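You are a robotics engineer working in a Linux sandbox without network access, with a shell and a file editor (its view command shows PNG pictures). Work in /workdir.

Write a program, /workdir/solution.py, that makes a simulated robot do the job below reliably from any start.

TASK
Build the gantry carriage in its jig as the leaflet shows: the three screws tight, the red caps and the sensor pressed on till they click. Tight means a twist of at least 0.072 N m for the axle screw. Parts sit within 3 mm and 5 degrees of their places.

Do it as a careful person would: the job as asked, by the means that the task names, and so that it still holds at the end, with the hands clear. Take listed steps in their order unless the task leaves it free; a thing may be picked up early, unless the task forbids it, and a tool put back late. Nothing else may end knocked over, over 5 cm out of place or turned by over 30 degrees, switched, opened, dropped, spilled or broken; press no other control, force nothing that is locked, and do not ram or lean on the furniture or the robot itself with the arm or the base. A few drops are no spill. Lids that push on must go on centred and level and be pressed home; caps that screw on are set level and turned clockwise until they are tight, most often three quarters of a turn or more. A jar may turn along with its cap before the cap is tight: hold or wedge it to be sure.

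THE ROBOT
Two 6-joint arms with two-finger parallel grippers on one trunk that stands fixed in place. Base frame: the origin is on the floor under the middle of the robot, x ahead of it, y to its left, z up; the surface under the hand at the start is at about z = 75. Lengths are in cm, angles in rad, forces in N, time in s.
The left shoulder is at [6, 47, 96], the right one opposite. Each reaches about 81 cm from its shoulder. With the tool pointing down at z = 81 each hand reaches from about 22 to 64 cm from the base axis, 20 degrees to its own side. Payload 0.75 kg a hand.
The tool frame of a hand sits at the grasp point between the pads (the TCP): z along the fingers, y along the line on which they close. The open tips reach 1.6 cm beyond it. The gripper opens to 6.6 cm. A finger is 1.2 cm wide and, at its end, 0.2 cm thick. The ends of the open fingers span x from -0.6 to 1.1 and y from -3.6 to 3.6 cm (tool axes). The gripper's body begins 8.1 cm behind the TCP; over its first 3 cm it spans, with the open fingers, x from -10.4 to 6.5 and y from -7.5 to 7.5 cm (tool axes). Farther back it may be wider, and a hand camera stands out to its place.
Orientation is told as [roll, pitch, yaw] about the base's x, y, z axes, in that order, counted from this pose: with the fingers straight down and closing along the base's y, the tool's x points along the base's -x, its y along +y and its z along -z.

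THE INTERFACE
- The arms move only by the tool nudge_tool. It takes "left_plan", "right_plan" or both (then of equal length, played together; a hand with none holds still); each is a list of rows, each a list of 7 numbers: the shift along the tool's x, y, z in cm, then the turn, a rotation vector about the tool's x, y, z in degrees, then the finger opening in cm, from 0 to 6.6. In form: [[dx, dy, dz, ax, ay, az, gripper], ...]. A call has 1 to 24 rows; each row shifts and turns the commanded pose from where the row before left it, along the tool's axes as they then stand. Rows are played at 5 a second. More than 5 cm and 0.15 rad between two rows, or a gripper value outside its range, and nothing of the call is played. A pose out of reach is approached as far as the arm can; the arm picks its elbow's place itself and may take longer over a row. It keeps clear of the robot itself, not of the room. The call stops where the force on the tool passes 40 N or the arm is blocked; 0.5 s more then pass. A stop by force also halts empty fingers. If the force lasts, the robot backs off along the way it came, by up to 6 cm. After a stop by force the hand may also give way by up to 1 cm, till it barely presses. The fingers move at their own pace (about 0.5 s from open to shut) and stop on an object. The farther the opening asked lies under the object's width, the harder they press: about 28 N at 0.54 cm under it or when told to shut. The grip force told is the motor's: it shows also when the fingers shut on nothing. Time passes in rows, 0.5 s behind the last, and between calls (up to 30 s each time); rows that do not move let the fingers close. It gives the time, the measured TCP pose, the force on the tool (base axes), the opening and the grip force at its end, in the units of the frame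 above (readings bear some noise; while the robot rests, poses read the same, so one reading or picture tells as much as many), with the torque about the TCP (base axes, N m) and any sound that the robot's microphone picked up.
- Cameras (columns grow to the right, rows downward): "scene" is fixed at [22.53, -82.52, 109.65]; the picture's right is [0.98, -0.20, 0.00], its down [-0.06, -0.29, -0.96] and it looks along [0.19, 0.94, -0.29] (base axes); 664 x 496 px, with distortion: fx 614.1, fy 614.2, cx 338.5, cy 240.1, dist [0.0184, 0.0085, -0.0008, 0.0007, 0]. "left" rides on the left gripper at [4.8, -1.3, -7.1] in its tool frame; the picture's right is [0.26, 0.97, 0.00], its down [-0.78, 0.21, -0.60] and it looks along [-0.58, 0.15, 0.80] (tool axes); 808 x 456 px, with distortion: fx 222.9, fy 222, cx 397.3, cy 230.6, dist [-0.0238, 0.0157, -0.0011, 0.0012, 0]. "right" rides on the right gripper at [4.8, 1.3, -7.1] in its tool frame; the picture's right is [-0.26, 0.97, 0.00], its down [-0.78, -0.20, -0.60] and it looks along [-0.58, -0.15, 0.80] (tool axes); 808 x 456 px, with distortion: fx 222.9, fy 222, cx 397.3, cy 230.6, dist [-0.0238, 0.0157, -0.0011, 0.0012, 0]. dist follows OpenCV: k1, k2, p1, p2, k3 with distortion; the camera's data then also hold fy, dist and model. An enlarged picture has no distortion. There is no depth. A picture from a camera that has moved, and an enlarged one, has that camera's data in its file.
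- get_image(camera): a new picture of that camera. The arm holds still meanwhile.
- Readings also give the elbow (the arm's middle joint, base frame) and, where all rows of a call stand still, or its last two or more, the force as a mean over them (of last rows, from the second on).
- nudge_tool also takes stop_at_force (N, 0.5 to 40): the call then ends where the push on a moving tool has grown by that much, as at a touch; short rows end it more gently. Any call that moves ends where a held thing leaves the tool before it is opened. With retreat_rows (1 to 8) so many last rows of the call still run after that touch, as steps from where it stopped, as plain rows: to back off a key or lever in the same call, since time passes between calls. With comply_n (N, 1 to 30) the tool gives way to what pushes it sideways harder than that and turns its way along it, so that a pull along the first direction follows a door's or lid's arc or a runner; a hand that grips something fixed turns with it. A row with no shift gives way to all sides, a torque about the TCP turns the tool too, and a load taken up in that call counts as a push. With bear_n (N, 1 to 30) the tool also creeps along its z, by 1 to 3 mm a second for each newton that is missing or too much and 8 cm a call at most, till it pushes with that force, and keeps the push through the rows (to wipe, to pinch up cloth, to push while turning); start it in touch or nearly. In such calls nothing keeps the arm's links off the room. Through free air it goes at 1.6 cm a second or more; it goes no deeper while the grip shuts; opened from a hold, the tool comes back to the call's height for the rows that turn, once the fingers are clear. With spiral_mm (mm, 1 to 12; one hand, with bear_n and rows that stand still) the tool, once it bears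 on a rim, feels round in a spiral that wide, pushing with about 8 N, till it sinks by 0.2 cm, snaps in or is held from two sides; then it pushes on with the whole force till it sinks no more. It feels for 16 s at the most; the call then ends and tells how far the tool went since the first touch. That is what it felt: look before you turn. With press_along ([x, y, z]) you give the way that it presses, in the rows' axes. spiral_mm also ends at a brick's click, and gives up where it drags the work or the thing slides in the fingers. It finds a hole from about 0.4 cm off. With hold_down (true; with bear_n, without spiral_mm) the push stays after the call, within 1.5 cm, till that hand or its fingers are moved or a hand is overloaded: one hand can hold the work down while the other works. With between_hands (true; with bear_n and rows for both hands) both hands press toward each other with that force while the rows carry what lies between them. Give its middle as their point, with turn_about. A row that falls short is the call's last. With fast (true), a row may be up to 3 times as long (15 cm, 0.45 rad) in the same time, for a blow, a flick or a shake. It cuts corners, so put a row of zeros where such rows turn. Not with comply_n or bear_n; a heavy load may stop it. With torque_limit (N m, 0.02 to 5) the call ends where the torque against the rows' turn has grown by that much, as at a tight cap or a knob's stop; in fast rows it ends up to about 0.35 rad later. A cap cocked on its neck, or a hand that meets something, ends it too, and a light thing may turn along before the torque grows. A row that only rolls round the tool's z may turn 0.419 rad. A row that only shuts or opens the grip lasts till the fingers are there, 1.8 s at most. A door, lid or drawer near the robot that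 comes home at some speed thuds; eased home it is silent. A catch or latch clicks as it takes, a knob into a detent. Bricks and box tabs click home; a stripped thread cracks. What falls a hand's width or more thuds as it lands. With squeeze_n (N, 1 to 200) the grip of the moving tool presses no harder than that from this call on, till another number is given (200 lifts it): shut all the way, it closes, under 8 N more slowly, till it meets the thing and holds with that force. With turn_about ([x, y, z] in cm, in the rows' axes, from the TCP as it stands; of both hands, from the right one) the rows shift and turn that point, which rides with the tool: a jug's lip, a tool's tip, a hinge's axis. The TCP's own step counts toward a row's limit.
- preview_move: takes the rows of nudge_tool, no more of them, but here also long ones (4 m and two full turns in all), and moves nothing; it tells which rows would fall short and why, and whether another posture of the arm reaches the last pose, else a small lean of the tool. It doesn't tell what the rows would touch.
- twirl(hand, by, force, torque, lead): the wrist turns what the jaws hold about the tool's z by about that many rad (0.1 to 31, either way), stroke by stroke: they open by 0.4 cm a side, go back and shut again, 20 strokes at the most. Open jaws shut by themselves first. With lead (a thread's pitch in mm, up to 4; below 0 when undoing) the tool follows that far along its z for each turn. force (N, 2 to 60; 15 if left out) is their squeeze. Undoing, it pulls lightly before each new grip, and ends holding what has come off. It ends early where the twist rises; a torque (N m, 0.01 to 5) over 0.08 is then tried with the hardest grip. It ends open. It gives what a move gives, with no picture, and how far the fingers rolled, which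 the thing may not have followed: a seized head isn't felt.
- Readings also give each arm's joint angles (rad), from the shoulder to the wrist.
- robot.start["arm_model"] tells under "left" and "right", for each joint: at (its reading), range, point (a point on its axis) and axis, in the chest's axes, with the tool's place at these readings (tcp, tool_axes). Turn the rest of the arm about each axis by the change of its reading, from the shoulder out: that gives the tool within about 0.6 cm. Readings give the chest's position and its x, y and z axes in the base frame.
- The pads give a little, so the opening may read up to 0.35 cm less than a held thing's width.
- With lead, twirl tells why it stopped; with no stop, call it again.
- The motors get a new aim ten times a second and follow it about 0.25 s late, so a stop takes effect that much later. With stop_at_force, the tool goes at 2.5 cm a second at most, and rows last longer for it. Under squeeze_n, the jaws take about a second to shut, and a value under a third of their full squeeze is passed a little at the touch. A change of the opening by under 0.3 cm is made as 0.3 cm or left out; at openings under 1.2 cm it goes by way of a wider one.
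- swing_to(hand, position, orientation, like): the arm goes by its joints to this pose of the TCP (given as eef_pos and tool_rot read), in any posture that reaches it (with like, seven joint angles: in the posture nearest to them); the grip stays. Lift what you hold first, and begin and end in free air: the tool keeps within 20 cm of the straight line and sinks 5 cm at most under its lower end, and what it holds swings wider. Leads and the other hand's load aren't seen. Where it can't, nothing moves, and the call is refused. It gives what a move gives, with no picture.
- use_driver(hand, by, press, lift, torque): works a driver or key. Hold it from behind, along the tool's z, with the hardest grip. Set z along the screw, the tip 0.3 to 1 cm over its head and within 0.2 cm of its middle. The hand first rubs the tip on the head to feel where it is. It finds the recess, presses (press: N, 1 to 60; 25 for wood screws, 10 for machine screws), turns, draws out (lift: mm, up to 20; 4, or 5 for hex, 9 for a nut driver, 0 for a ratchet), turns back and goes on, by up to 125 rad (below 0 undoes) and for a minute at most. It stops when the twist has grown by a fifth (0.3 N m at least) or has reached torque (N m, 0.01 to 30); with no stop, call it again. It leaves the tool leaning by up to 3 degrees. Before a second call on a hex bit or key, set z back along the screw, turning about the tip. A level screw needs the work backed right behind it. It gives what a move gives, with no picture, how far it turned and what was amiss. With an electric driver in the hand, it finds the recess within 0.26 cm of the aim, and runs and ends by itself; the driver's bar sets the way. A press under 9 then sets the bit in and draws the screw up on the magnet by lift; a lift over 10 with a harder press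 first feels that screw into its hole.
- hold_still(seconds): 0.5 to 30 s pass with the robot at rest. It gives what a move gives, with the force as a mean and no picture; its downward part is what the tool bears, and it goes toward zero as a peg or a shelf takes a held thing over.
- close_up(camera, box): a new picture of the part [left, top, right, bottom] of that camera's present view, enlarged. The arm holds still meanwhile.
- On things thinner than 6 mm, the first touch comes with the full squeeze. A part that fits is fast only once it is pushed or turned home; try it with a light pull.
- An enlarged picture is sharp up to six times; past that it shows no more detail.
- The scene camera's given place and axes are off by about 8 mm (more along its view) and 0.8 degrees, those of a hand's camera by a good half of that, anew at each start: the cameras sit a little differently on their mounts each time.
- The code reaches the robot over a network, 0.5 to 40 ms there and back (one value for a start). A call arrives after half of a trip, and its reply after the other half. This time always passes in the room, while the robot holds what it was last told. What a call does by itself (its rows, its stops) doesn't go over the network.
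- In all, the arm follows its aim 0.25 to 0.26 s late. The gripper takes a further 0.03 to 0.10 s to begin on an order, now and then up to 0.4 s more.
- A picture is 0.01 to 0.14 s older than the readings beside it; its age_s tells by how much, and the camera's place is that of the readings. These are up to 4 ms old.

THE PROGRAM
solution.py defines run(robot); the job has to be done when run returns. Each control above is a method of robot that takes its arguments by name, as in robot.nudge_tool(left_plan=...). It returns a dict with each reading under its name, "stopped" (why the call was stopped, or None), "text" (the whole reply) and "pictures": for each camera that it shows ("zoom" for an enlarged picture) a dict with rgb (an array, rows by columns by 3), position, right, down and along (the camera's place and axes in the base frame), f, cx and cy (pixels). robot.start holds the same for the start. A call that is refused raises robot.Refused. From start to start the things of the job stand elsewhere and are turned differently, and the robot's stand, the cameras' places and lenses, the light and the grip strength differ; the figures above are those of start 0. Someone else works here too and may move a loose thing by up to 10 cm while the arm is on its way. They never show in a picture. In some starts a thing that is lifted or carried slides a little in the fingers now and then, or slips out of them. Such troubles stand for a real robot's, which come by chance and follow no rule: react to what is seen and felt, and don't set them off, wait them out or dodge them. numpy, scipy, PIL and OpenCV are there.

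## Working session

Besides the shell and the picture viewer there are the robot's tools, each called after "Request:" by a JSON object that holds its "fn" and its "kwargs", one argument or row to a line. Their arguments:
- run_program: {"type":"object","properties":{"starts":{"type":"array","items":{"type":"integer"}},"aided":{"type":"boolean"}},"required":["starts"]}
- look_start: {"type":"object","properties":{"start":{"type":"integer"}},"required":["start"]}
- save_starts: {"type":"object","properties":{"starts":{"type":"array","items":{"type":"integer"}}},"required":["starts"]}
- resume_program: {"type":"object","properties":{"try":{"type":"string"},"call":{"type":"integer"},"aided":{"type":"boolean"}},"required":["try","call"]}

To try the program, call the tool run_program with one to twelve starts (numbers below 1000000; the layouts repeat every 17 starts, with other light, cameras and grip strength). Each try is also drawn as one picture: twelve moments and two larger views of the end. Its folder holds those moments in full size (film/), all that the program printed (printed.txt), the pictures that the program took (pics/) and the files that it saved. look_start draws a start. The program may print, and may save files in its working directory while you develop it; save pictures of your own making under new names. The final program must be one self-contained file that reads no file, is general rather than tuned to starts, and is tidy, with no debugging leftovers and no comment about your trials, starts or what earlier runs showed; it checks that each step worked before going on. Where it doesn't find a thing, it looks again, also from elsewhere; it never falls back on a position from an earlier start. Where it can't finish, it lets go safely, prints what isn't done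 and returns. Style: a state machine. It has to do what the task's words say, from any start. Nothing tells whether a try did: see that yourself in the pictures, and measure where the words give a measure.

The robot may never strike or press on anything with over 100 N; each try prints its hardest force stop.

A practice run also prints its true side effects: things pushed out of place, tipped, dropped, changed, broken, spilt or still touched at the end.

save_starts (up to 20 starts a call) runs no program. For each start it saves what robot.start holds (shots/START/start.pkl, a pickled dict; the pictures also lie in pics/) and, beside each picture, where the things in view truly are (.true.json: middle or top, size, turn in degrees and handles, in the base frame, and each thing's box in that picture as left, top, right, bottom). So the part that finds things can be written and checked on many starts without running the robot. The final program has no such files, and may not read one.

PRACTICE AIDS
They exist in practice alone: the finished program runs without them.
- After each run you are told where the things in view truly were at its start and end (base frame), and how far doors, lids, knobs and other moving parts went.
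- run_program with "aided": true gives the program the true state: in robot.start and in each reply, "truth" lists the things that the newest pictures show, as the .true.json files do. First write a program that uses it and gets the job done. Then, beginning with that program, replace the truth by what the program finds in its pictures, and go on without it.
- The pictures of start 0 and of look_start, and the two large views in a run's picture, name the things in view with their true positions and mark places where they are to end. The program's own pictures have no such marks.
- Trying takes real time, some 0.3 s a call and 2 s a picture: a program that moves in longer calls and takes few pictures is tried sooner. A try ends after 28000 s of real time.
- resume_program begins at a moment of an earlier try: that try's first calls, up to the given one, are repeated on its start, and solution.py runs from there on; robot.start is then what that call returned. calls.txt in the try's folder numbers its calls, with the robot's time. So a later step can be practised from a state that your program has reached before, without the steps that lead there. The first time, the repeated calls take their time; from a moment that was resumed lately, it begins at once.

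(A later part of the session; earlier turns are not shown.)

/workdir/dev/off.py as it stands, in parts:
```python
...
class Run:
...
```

```bash
cd /workdir; sed -n '/^LAY_PLATE/,$p' runs/060_start160/log.txt | grep -v "pic #\|way \[\|NEXT_STEP\|STEP_DONE" | cut -c1-170 | head -230
```

```text
LAY_PLATE call 157 t 165.2 w 156 
      !! 158 stopped in row 10 (left hand): the force on the tool passed its limit  []
tool plate: the left arm was stopped: stopped in row 10 (left hand): the force on the tool passed its limit at 40 N (the readings are from after the stop); the commanded 
RECOVER call 159 t 169.5 w 161 
SET_DOWN call 160 t 170.9 w 163 
      !! 161 stopped in row 7 (left hand): the held thing left the tool; the comman []
tool plate: the left arm was stopped: stopped in row 7 (left hand): the held thing left the tool; the commanded pose is now the measured one
RECOVER call 162 t 174.1 w 165 
PLAN call 167 t 177.8 w 169 tool plate
    no move for []
SEARCH call 167 t 177.8 w 169 
    identify tool plate 0.54 0.76 [36.6  16.36 76.39] grey
    identify tool plate 0.65 0.81 [36.92 16.27 76.39] grey
    identify idler cap 0.55 0.75 [ 36.78 -22.66  75.39] red
    identify idler cap 0.69 0.33 [ 47.49 -13.68  75.39] red
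    identify idler cap 0.00 0.64 [24.41  4.59 75.39] red
parts [4, 2, 3, 1, 5, 2, 2, 1]
PLAN call 258 t 266.0 w 250 tool plate
    move left tool plate FIT  1.0 [36.92 16.27 74.84] [39.67  1.4  79.34] tilts [15, 15]
SIGHT_POSTS call 258 t 266.0 w 250 
    support 0.89 [ 0.57  0.73 -0.24] [0.13 0.19 0.08]
APPROACH call 262 t 273.0 w 255 
    located 0.64 [0.56 0.78 4.05]
      step [ 0.62 -0.62  1.01] [-0.19 -0.18 -0.25] None [-1.9  2.7  2.3]
PICK call 267 t 277.3 w 259 
      step [ 0.51 -0.56  0.11] [-0.23 -0.22 -0.12] None [-1.5  1.9  2.4]
      step [-0.54 -0.41 -0.29] [-0.13 -0.15 -0.25] 0 [-1.7  3.2  4.7]
    gripped 3.57 [-0.53 -0.61  0.11]
    held 0.89 [-0.03  0.71 -0.41] [-2.07 -1.42 -0.26]
LAY_PLATE call 273 t 281.7 w 264 
    held 0.85 [ 0.13  0.07 -0.  ] [ 0.11  0.02 -0.04]
      step [ 0.66 -0.08 -0.22] [-0.43 -0.28  0.02] None [-4.3  8.1  0.2]
      step [ 0.14  0.38 -0.11] [-0.26 -0.21 -0.16] None [-1.4  1.5 -1.4]
      step [-0.48  1.05 -1.54] [-0.    0.14 -0.06] 1 [ 3.1 -6.1  3. ]
      step [-0.47  1.1  -1.03] [ 0.11  0.14 -0.02] 1 [ 0.9 -2.9  0.6]
      step [-0.48  1.05 -1.04] [-0.    0.14 -0.06] 1 [ 3.1 -6.2  0.5]
      step [-0.34  0.99 -1.02] [ 0.11  0.09 -0.02] 1 [ 2.8 -4.5 -0.2]
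      step [-0.34  0.99 -1.02] [ 0.11  0.09 -0.02] 1 [ 1.9 -3.7 -0.2]
    laid [-0.34  0.99 -1.02] [ 0.11  0.09 -0.02]
INSPECT_PLATE call 285 t 293.6 w 278 
    support 0.93 [ 0.53 -0.69  1.46] [0.08 0.1  0.15]
    worst hole 0.09
SHIFT_PLATE call 288 t 295.7 w 281 
      step [-0.4   0.16 -1.15] [0.02 0.44 0.04] None [-4.3  7.2  1.2]
      step [ 0.24  0.92 -1.5 ] [-0.18  0.13  0.14] 0 [-3.1  4.7  2.8]
      step [-1.16  0.93 -1.9 ] [-0.14  0.55 -0.12] 0 [ 3.2 -5.1  0.2]
      step [0.35 0.26 1.18] [-0.13  0.24  0.18] 0 [ 2.3 -5.5 -0.3]
    gripped 3.57 [ 0.16 -0.14  1.18]
LAY_PLATE call 294 t 301.1 w 285 
    held 0.83 [-0.03  0.27  0.23] [-0.05 -0.01  0.1 ]
      step [-0.05  0.82  0.04] [ 0.17 -0.35  0.18] None [-1.7  2.3  1.3]
      step [ 0.17 -0.45  1.81] [-0.22 -0.42  0.14] None [ 1.1 -2.1 -4.2]
      step [ 0.42 -0.1  -0.86] [-0.2  -0.64 -0.23] None [-5.4  7.6 -4.2]
      step [-0.15  0.15 -1.48] [ 0.07 -0.34 -0.18] 1 [ 4.3 -6.2  4.5]
    laid [-0.15  0.15 -0.98] [ 0.07 -0.34 -0.18]
INSPECT_PLATE call 303 t 309.1 w 294 
    support 0.93 [-0.18  0.39  1.47] [ 0.05  0.06 -0.01]
    worst hole 0.04
PLAN call 306 t 311.1 w 296 axle screw in the rear left post
    move left axle screw FIT  4.4 [58.45  8.42 75.06] [43.24  5.64 79.34] tilts [28, 50]
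APPROACH call 306 t 311.1 w 297 
    edges 0.72 [ 0.43 -0.1  -0.29]
    located 0.94 [ 0.34  0.53 -0.29]
      step [ 0.81 -0.22  1.87] [ 0.1  -0.31  0.02] None [ 7.5 -8.7 -3.2]
    edges 0.71 [ 0.11  0.   -0.03]
    located 0.93 [ 0.32 -0.2  -0.03]
PICK call 314 t 321.2 w 305 
      step [-1.87  1.81 -4.67] [0.74 0.68 0.23] None [ 0.8 -0.9  2.5]
      step [-0.99  0.31 -1.98] [0.46 0.42 0.18] None [-0.2 -0.3  2.3]
      step [ 2.54 -2.96  2.5 ] [-0.38 -0.61 -0.21] 5 [-5.2  5.8  2. ]
      step [ 2.25 -2.07  2.72] [-0.23 -0.49 -0.  ] 5 [-5.7  4.9 10.2]
      step [ 2.21 -1.85 -0.92] [-0.24 -0.38  0.  ] 5 [-10.4   7.8  13.2]
    felt -0.03 [ 2.21 -1.85  0.33]
      step [-0.02  0.19 -1.37] [ 0.15  0.47 -0.08] 0 [-5.5  5.2  0.3]
      step [-1.1   0.82 -0.9 ] [0.33 0.88 0.06] 1 [ 0.8 -2.   5.1]
    gripped 0.8 [-0.9  -0.51  0.34]
    held 0.94 [ 0.28 -0.21 -0.83] [ 3.79 -1.19 -1.28]
FIT call 325 t 329.4 w 312 
    held 0.97 [ 0.17  0.1  -0.15] [-1.39  0.31  0.38]
    unmoved 0.95
    support 0.87 [0.3  0.04 1.51] [-0.18 -0.1   0.38]
      step [ 0.41 -2.39  1.6 ] [-0.5   0.35 -0.55] None [ 7.  -4.1 -1. ]
      step [ 0.26 -0.57  0.91] [ 0.27  0.43 -0.62] None [-0.6  0.6 -1.2]
      wobble [ 0.9  -0.15 -0.08] [ 0.19 -0.32  0.1 ] [-8.   4.7  1.9]
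      wobble [ 0.48 -0.46 -2.93] [ 0.53 -0.09 -0.22] [ 5.  -3.  -0.6]
    attempts 1 stays above 0.93389880725681
INSPECT call 335 t 345.9 w 337 
PLAN call 336 t 346.6 w 338 axle screw in the rear right post
    move right axle screw FIT  6.3 [ 41.18 -31.44  75.06] [43.25 -2.76 79.34] tilts [23, 55]
APPROACH call 336 t 346.6 w 338 
    edges 0.67 [ 2.29  0.99 -2.31]
    located 0.89 [ 2.3   1.36 -2.31]
    edges 0.64 [ 1.83  1.38 -2.19]
      step [0.43 1.43 0.51] [0.62 0.08 0.1 ] None [-4.  -0.4  2.7]
    edges 0.62 [ 0.65  0.13 -0.37]
    located 0.84 [ 0.15 -0.25 -0.37]
    edges 0.65 [ 2.65  1.68 -2.53]
PICK call 345 t 357.6 w 347 
      step [-1.16  0.13 -0.4 ] [0.18 0.64 0.19] None [-1.   1.2  2.1]
      step [ 0.04 -0.61 -0.78] [-0.05  0.29  0.41] 5 [-0.1  2.1  3.3]
    felt 0.52 [ 0.04 -0.61 -5.18]
      step [ 1.03 -0.84  0.77] [ 0.04 -0.15  0.13] 0 [ 5.4  2.2 -4. ]
      step [ 0.27 -0.3  -0.35] [-0.14  0.08  0.09] 0 [1.4 1.8 0.1]
      step [ 0.14 -0.15 -1.45] [-0.17  0.24 -0.27] 1 [-5.6 -3.4 12. ]
    gripped 0.8 [ 1.26 -3.07  0.13]
    held 0.63 [ 0.15 -2.68 -0.09] [-0.72  6.28  9.32]
FIT call 354 t 365.8 w 355 
    held 0.73 [-1.46 -1.9  -1.82] [  4.4  -11.27   4.77]
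    unmoved 0.56
    support 0.93 [-0.92 -0.86 -0.68] [ 0.56 -0.86 -0.59]
      step [-4.04  1.44 -5.03] [2.45 2.6  2.84] None [-1.9  1.9  8.9]
      step [-4.41  1.79 -4.82] [-0.41  0.24  0.73] None [-5.8 -3.7  7.4]
      step [-4.18  1.67 -4.55] [-0.57 -0.04  0.54] None [-4.6 -3.7 10.2]
      wobble [ -3.06  -3.49 -10.75] [-1.31  0.76  0.24] [-2.1 -2.9 13.6]
    held 0.64 [-1.81  2.13 -1.51] [ -1.57 -14.06 -10.43]
    unmoved 0.35
    support 0.92 [ 0.77 -0.19 -0.04] [ 0.66 -0.84 -0.18]
      !! 368 stopped in row 4 (right hand): the force on the tool passed its limit  []
axle screw in the rear right post: the right arm was stopped: stopped in row 4 (right hand): the force on the tool passed its limit at 49 N (the readings are from after t
RECOVER call 369 t 385.7 w 394 
SET_DOWN call 370 t 387.0 w 395 
      step [0.36 2.62 1.89] [ 1.19  0.08 -0.39] 0 [-0.3 -0.4  3.2]
      step [2.15 2.21 5.02] [ 1.05 -0.23 -0.53] 5 [0.4 0.5 3. ]
      step [1.24 1.37 0.17] [ 0.79  0.11 -0.32] 5 [-6.8 -3.9 16.1]
      step [-0.48  0.57 -1.04] [ 0.34  0.57 -0.42] 5 [-5.4 -2.9 15.3]
PLAN call 380 t 401.7 w 408 axle screw in the rear right post
    move right axle screw FIT  7.8 [ 29.43 -10.47  75.06] [43.25 -2.76 79.34] tilts [23, 55]
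APPROACH call 380 t 401.7 w 409 
    edges 0.65 [ 2.15  0.58 -2.07]
    located 0.89 [ 1.28  0.47 -2.07]
    edges 0.67 [ 2.15  0.64 -2.17]
      step [0.44 1.48 0.78] [0.14 0.25 0.16] None [-1.7 -4.8  4. ]
    edges 0.67 [ 0.9   0.08 -0.57]
    located 0.87 [ 0.51 -0.77 -0.57]
    edges 0.68 [ 2.03  0.63 -1.71]
PICK call 387 t 408.0 w 415 
      step [ 1.66 -0.09 -0.46] [ 0.19  0.14 -0.2 ] None [-2.6 -1.2  5.9]
      step [ 1.47 -0.3  -0.33] [ 0.05 -0.22 -0.45] None [-2.8 -0.8  3.6]
      step [ 1.02 -0.07 -0.32] [-0.27 -0.41 -0.03] None [-0.2  0.8  0.6]
      step [-1.75 -0.18 -0.83] [-0.62 -0.14  0.13] 5 [-2.7 -2.3 13.2]
    felt 0.52 [-1.75 -0.18 -5.15]
      step [-1.85  2.66  0.66] [0.48 0.18 0.19] 0 [ 3.7  4.9 -4.6]
      step [-2.05  1.71  0.15] [-0.02  0.28  0.15] 0 [0.8 0.3 1.1]
      step [-2.05  1.61  0.15] [-0.02  0.28  0.15] 0 [ 1.8 -0.3  1.6]
      step [-1.65  1.31  0.05] [-0.02  0.28  0.15] 0 [1.7 0.2 1.7]
      step [-0.59 -0.38 -1.42] [-0.33 -0.11 -0.45] 1 [-3.  -3.4  9.6]
    gripped 0.8 [-0.04 -1.77  0.72]
    held 0.75 [-1.35 -2.05  0.52] [-5.54 -4.9   4.81]
FIT call 400 t 418.7 w 424 
axle screw in the rear right post: the right hand cannot get there
RECOVER call 400 t 418.7 w 424 
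SET_DOWN call 401 t 420.9 w 426 
      step [ 0.33  0.06 -0.47] [-0.05 -0.75 -0.19] 0 [-0.6  0.   2.5]
      step [-0.93  3.84  4.61] [ 0.76 -0.39  0.29] 5 [2.3 1.  3.1]
      step [-0.36  5.2   3.42] [ 1.18 -0.27  0.17] 5 [-1.2 -3.5  9.2]
      step [-1.    4.03 -0.89] [ 0.57 -0.38  0.1 ] 5 [-4.5 -6.2 15.5]
PLAN call 410 t 429.7 w 434 axle screw in the rear right post
    move right axle screw RELAY  9.7 [ 29.71 -10.92  75.06] [ 33.88 -13.25  75.06] tilts [17, 17]
APPROACH call 410 t 429.7 w 437 
    edges 0.58 [ 0.67 -0.15 -3.61]
    located 0.68 [-0.35  0.71  0.  ]
    edges 0.57 [ 0.56 -0.06 -3.4 ]
      step [-0.95  0.38 -0.13] [-0.18  0.41  0.39] None [ 0.4 -1.5  2.6]
    edges 0.72 [ 1.04 -0.02 -4.13]
    located 0.72 [ 0.8  -0.68 -4.13]
    edges 0.71 [ 1.02 -0.01 -3.84]
PICK call 417 t 437.4 w 443 
      step [-0.66 -0.04 -1.41] [-0.19  0.61 -0.1 ] None [ 1.4  0.  10.6]
      step [-0.66 -0.08 -0.98] [-0.34  0.65 -0.07] 5 [3.6 5.2 8.9]
    felt 0.64 [-0.66 -0.08 -6.39]
      step [-1.76 -0.07 -0.49] [-0.34  0.65 -0.07] 0 [3.6 5.2 1.8]
      step [-1.75 -0.15 -0.56] [-0.57  0.71  0.09] 0 [6.1 5.5 0.8]
      step [-1.71 -0.06 -0.57] [-0.82  0.49 -0.21] 0 [-1.8 -3.   5.9]
      step [-1.7  -0.05 -0.61] [-0.74  0.14  0.05] 0 [-1.1 -3.   6.4]
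      step [-1.84 -0.16 -2.99] [-0.61  0.36  0.27] 1 [-2.3 -2.7 11.3]
    gripped 0.8 [-3.3   2.39 -0.94]
    held 0.64 [-1.63  2.15 -0.53] [ -3.07  -1.47 -12.52]
SET_DOWN call 428 t 445.7 w 450 
      step [-1.26 -0.18  0.19] [-0.21  0.21  0.09] 0 [0.7 0.1 1.9]
      step [0.99 1.84 2.41] [-0.16  0.05 -0.07] 5 [1.5 0.6 1.7]
      step [-0.81  1.28  0.86] [-0.14  0.79  0.01] 5 [ 1.4 -0.7  2.5]
      step [0.54 1.45 1.32] [ 0.38 -0.32  0.13] 5 [-5.9 -6.3 10.3]
      step [ 0.29  1.19 -1.02] [-0.03 -0.32 -0.21] 5 [ 2.8  0.9 10.3]
PLAN call 438 t 456.6 w 461 axle screw in the rear right post
    move right axle screw FIT  3.2 [ 33.92 -13.17  75.06] [43.25 -2.76 79.34] tilts [38, 40]
APPROACH call 438 t 456.6 w 462 
    edges 0.68 [ 2.34 -1.32 -1.87]
    located 0.94 [ 2.23 -3.14 -1.87]
      step [ 1.24  0.34 -0.01] [ 0.22  0.21 -0.39] None [-2.2 -5.6  2.3]
    edges 0.62 [-0.75 -0.17  0.08]
    located 0.91 [-0.65 -1.01  0.08]
PICK call 445 t 462.4 w 467 
      step [0.53 0.32 0.02] [-0.    0.44 -0.35] None [-0.1 -2.6  3. ]
      step [ 0.85 -0.55 -0.03] [-0.36  0.01 -0.35] 5 [-1.8 -3.4  5.7]
      step [ 0.59 -0.77 -0.97] [-0.42 -0.21 -0.52] 5 [-3.1  0.1  6.3]
    felt 0.40 [ 0.59 -0.77 -3.98]
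      step [-0.98 -0.64 -0.42] [-0.45 -0.26  0.29] 0 [-0.8 -3.1 -0.3]
      step [-1.29 -0.14 -0.57] [-0.23  0.21  0.24] 1 [-0.7 -2.7  5.1]
    gripped 0.8 [-1.43 -0.26  0.3 ]
    held 0.62 [4.36 1.97 2.4 ] [-8.38 16.96 -5.32]
FIT call 454 t 469.3 w 473 
    held 0.61 [-5.14  1.18 -0.54] [ -9.46 -17.34   3.61]
    unmoved 0.57
    support 0.90 [-2.47 -3.22 -0.55] [ 0.5  -0.6   0.39]
      step [-3.32 -2.61 -6.17] [-0.15  0.07  0.05] None [7.  5.7 5.2]
      step [-3.44 -2.74 -6.18] [-0.21  0.12  0.07] None [5.2 4.7 3.8]
      step [-3.46 -2.9  -6.17] [-0.84  0.1  -0.12] None [6.9 5.4 6.3]
      wobble [-3.04 -4.22 -6.96] [-1.31  1.42  0.24] [6.9 5.7 4. ]
    held 0.63 [-0.93 -1.48 -0.49] [ 2.8  -3.59  6.09]
    unmoved 0.55
    support 0.91 [-3.1  -4.26 -0.41] [ 0.49 -0.71  0.1 ]
      step [-3.4  -1.98 -2.23] [-0.09  0.9   0.05] None [ 6.4  6.3 -2.2]
      step [-3.09 -1.08 -2.02] [-0.08  0.54  0.28] None [8.8 7.3 3.1]
      step [-3.02 -0.62 -2.03] [-0.19  0.38  0.33] None [6.  4.7 1.6]
      wobble [-3.53 -1.31 -6.41] [-0.7   0.25 -0.31] [-0.5 -0.9 10.3]
    held 0.64 [1.69 0.4  1.32] [-6.9   9.03  7.35]
    unmoved 0.51
    support 0.88 [-3.04 -4.09 -0.21] [ 0.63 -0.69 -0.09]
      step [-1.17  1.41 -1.17] [0.28 1.56 1.04] None [-5.4 -6.   2.7]
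      step [-2.97  5.06  0.49] [0.51 0.1  0.1 ] None [-9.6 -8.6  3.3]
      step [-3.3   4.54  0.49] [0.51 0.1  0.27] None [ 1.4 -0.5  1.7]
      wobble [-4.27  3.73 -6.59] [-0.4   0.59  0.17] [6.2 2.8 9.8]
    held 0.53 [ 1.37 -2.62 -1.29] [9.67 1.03 5.42]
    unmoved 0.38
    support 0.94 [-4.57 -5.15 -0.16] [ 0.83 -0.73  0.18]
      step [-2.45  4.59 -3.95] [-0.58  0.8  -0.55] None [12.5 11.2 -3.1]
      step [-3.12  3.56 -0.77] [0.34 0.12 0.12] None [-5.4 -9.4  4.3]
      step [-3.42  3.36 -0.69] [0.16 0.3  0.35] None [8.3 2.2 6.4]
      wobble [-4.8   2.18 -7.26] [-0.27  0.34  0.22] [-0.5 -5.  12.8]
    held 0.57 [-0.13 -0.95  0.11] [2.93 0.6  3.3 ]
```

```bash
cd /workdir; grep -n -B6 -A3 "^LAY_PLATE call 157" runs/060_start160/log.txt | cut -c1-160; grep -n -A12 "^PICK call 345" runs/060_start160/log.txt | grep pic; cd dev; python3 - <<'EOF'
from off import *
R=Run('060_start160')
for i,p in enumerate(R.L[:16]): print(i,p['hand'],round(p['data']['f']),[(n,round(s,2)) for n,_,s in p['fits']][-3:])
for r in ('060_start160','060_start154','060_start156','060_start158','060_start162','060_start167'):
    R=Run(r)
    for h in ('left','right'):
        c=[p for p in R.L if p['hand']==h][-1]['cal']; print(r,h,np.degrees(c[:6]),1e3*c[6:12],np.degrees(c[12:15]),10*c[15:])
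EOF
```

```text
107-PICK call 151 t 160.8 w 149 
108-      step [-0.32  0.63  0.61] [-0.42 -0.11  0.51] None [-1.  -0.6  3. ]
109-      step [ 0.14 -0.78  0.36] [-0.6   0.12  0.07] 0 [ 1.8 -1.1  2.3]
110-    gripped 2.39 [ 0.19 -0.57  0.84]
111-      pic #62
112-    held 0.84 [-0.08  0.03  0.07] [0.09 0.2  0.1 ]
113:LAY_PLATE call 157 t 165.2 w 156 
114-      way [[35.0, 8.0, 83.0], [40.0, 2.0, 83.0], [40.0, 2.0, 83.0]] 3.5
115-      !! 158 stopped in row 10 (left hand): the force on the tool passed its limit  []
116-tool plate: the left arm was stopped: stopped in row 10 (left hand): the force on the tool passed its limit at 40 N (the readings are from after the stop); 
291-      pic #116
295-      pic #117
0 left 223 [('fingers', 0.8), ('fingers', 0.8), ('fingers', 0.44)]
1 left 906 [('fingers', 1.0), ('fingers', 1.0), ('fingers', 1.0)]
2 left 223 [('jig', 0.36), ('jig', 0.8), ('jig', 0.39)]
3 left 508 [('jig', 0.11), ('jig', 0.74), ('jig', 0.11)]
4 left 516 [('jig', 0.09), ('jig', 0.75), ('jig', 0.09)]
5 left 532 [('jig', 0.17), ('jig', 0.77), ('jig', 0.14)]
6 right 223 [('fingers', 0.72), ('fingers', 0.72), ('fingers', 0.66)]
7 right 939 [('fingers', 0.56), ('fingers', 0.88), ('fingers', 0.87)]
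8 right 529 [('jig', 0.14), ('jig', 0.78), ('jig', 0.14)]
9 right 516 [('jig', 0.1), ('jig', 0.72), ('jig', 0.11)]
10 right 516 [('jig', 0.17), ('jig', 0.78), ('jig', 0.15)]
11 right 532 [('jig', 0.14), ('jig', 0.77), ('jig', 0.12)]
12 left 223 []
13 left 1270 [('belt idler', 0.78)]
14 left 618 [('tool plate', 0.05), ('tool plate', 0.92), ('tool plate', 0.05)]
15 left 1316 [('round spacer', 0.58), ('guide wheel', 0.89)]
060_start160 left [ 0.08  0.01  0.38 -2.41  0.53 -2.24] [ 0.    0.15 -0.12  1.21 -1.17  0.  ] [-0.24  0.38 -0.06] [-1.86  0.4  -0.67]
060_start160 right [ 0.3   0.44 -0.51 -0.99  0.13  5.66] [ 0.   -0.93  0.33  1.73  1.63  0.  ] [-0.49  1.31 -1.05] [-3.82 -3.71 -3.91]
060_start154 left [ 0.55 -0.08 -0.01 -1.04  1.64  1.47] [ 0.   -0.1   0.02  0.34 -0.56  0.  ] [-0.31  0.5  -0.24] [-0.13  3.54  0.51]
060_start154 right [-0.1  -0.63  0.66  1.01  0.17 -1.57] [ 0.    0.43  0.1   0.31 -0.29  0.  ] [0.1  0.42 0.28] [-1.46  0.08  5.36]
060_start156 left [-0.72 -0.6   0.41  1.68  0.52 -0.83] [-0.    0.36 -0.07  2.45 -0.4  -0.  ] [ 0.01 -0.5   0.12] [-1.04 -0.93 -7.28]
060_start156 right [-0.22 -0.31  0.64  1.15 -0.89 -2.99] [ 0.    0.08  0.16 -2.23 -0.13  0.  ] [ 0.48  0.12 -0.29] [0.6  3.13 7.14]
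060_start158 left [-0.15  0.36  0.01 -1.15  3.06 -0.17] [ 0.   -0.26 -0.15 -1.1  -0.85 -0.  ] [ 0.01 -0.03 -0.31] [-2.26 -2.27 -3.16]
060_start158 right [ 0.56  0.42 -0.2  -0.7   1.22  3.15] [ 0.   -0.12  0.02 -2.78  0.23 -0.  ] [0.1  0.08 0.31] [1.13 2.19 4.33]
060_start162 left [-0.36 -0.2   0.33 -0.39  0.8  -1.77] [0.   0.   0.09 0.9  0.46 0.  ] [-0.22 -0.4  -0.04] [ 0.02 -2.37  7.68]
060_start162 right [-0.64 -0.75  0.4   3.4  -0.94  5.4 ] [ 0.    0.45  0.19  0.36 -0.08  0.  ] [-0.06 -0.02  0.19] [ 0.6  -3.7  -4.16]
060_start167 left [-0.72 -0.41  0.53  1.19  0.54 -3.09] [ 0.    0.23 -0.03 -0.15  0.2   0.  ] [-0.14  0.13  0.22] [0.98 2.35 6.04]
060_start167 right [-0.4  -0.47  0.27  2.05 -0.36 -1.02] [-0.    0.2  -0.01 -1.28 -0.97  0.  ] [-0.17 -0.11  0.11] [-0.56 -1.77 -1.64]
```

```bash
cd /workdir; ls; wc -l dev/src/*.py; ls runs | tail -20
```

```text
dev
pics
runs
shots
solution.py
start0
v
   183 dev/src/10_geometry.py
   173 dev/src/20_shapes.py
   100 dev/src/25_kinds.py
   248 dev/src/30_pictures.py
   223 dev/src/40_hand.py
    59 dev/src/50_calibration.py
   168 dev/src/60_bench.py
    97 dev/src/65_room.py
   199 dev/src/70_plan.py
    72 dev/src/75_wrench.py
    83 dev/src/80_survey.py
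    70 dev/src/85_steps.py
   627 dev/src/90_assembly.py
  2302 total
053_start143
053_start144
053_start145
053_start146
053_start149
053_start150
053_start152
054_start0
054_start5
055_start0
056_start0
057_start0
058_start0
059_start0
060_start154
060_start156
060_start158
060_start160
060_start162
060_start167
```

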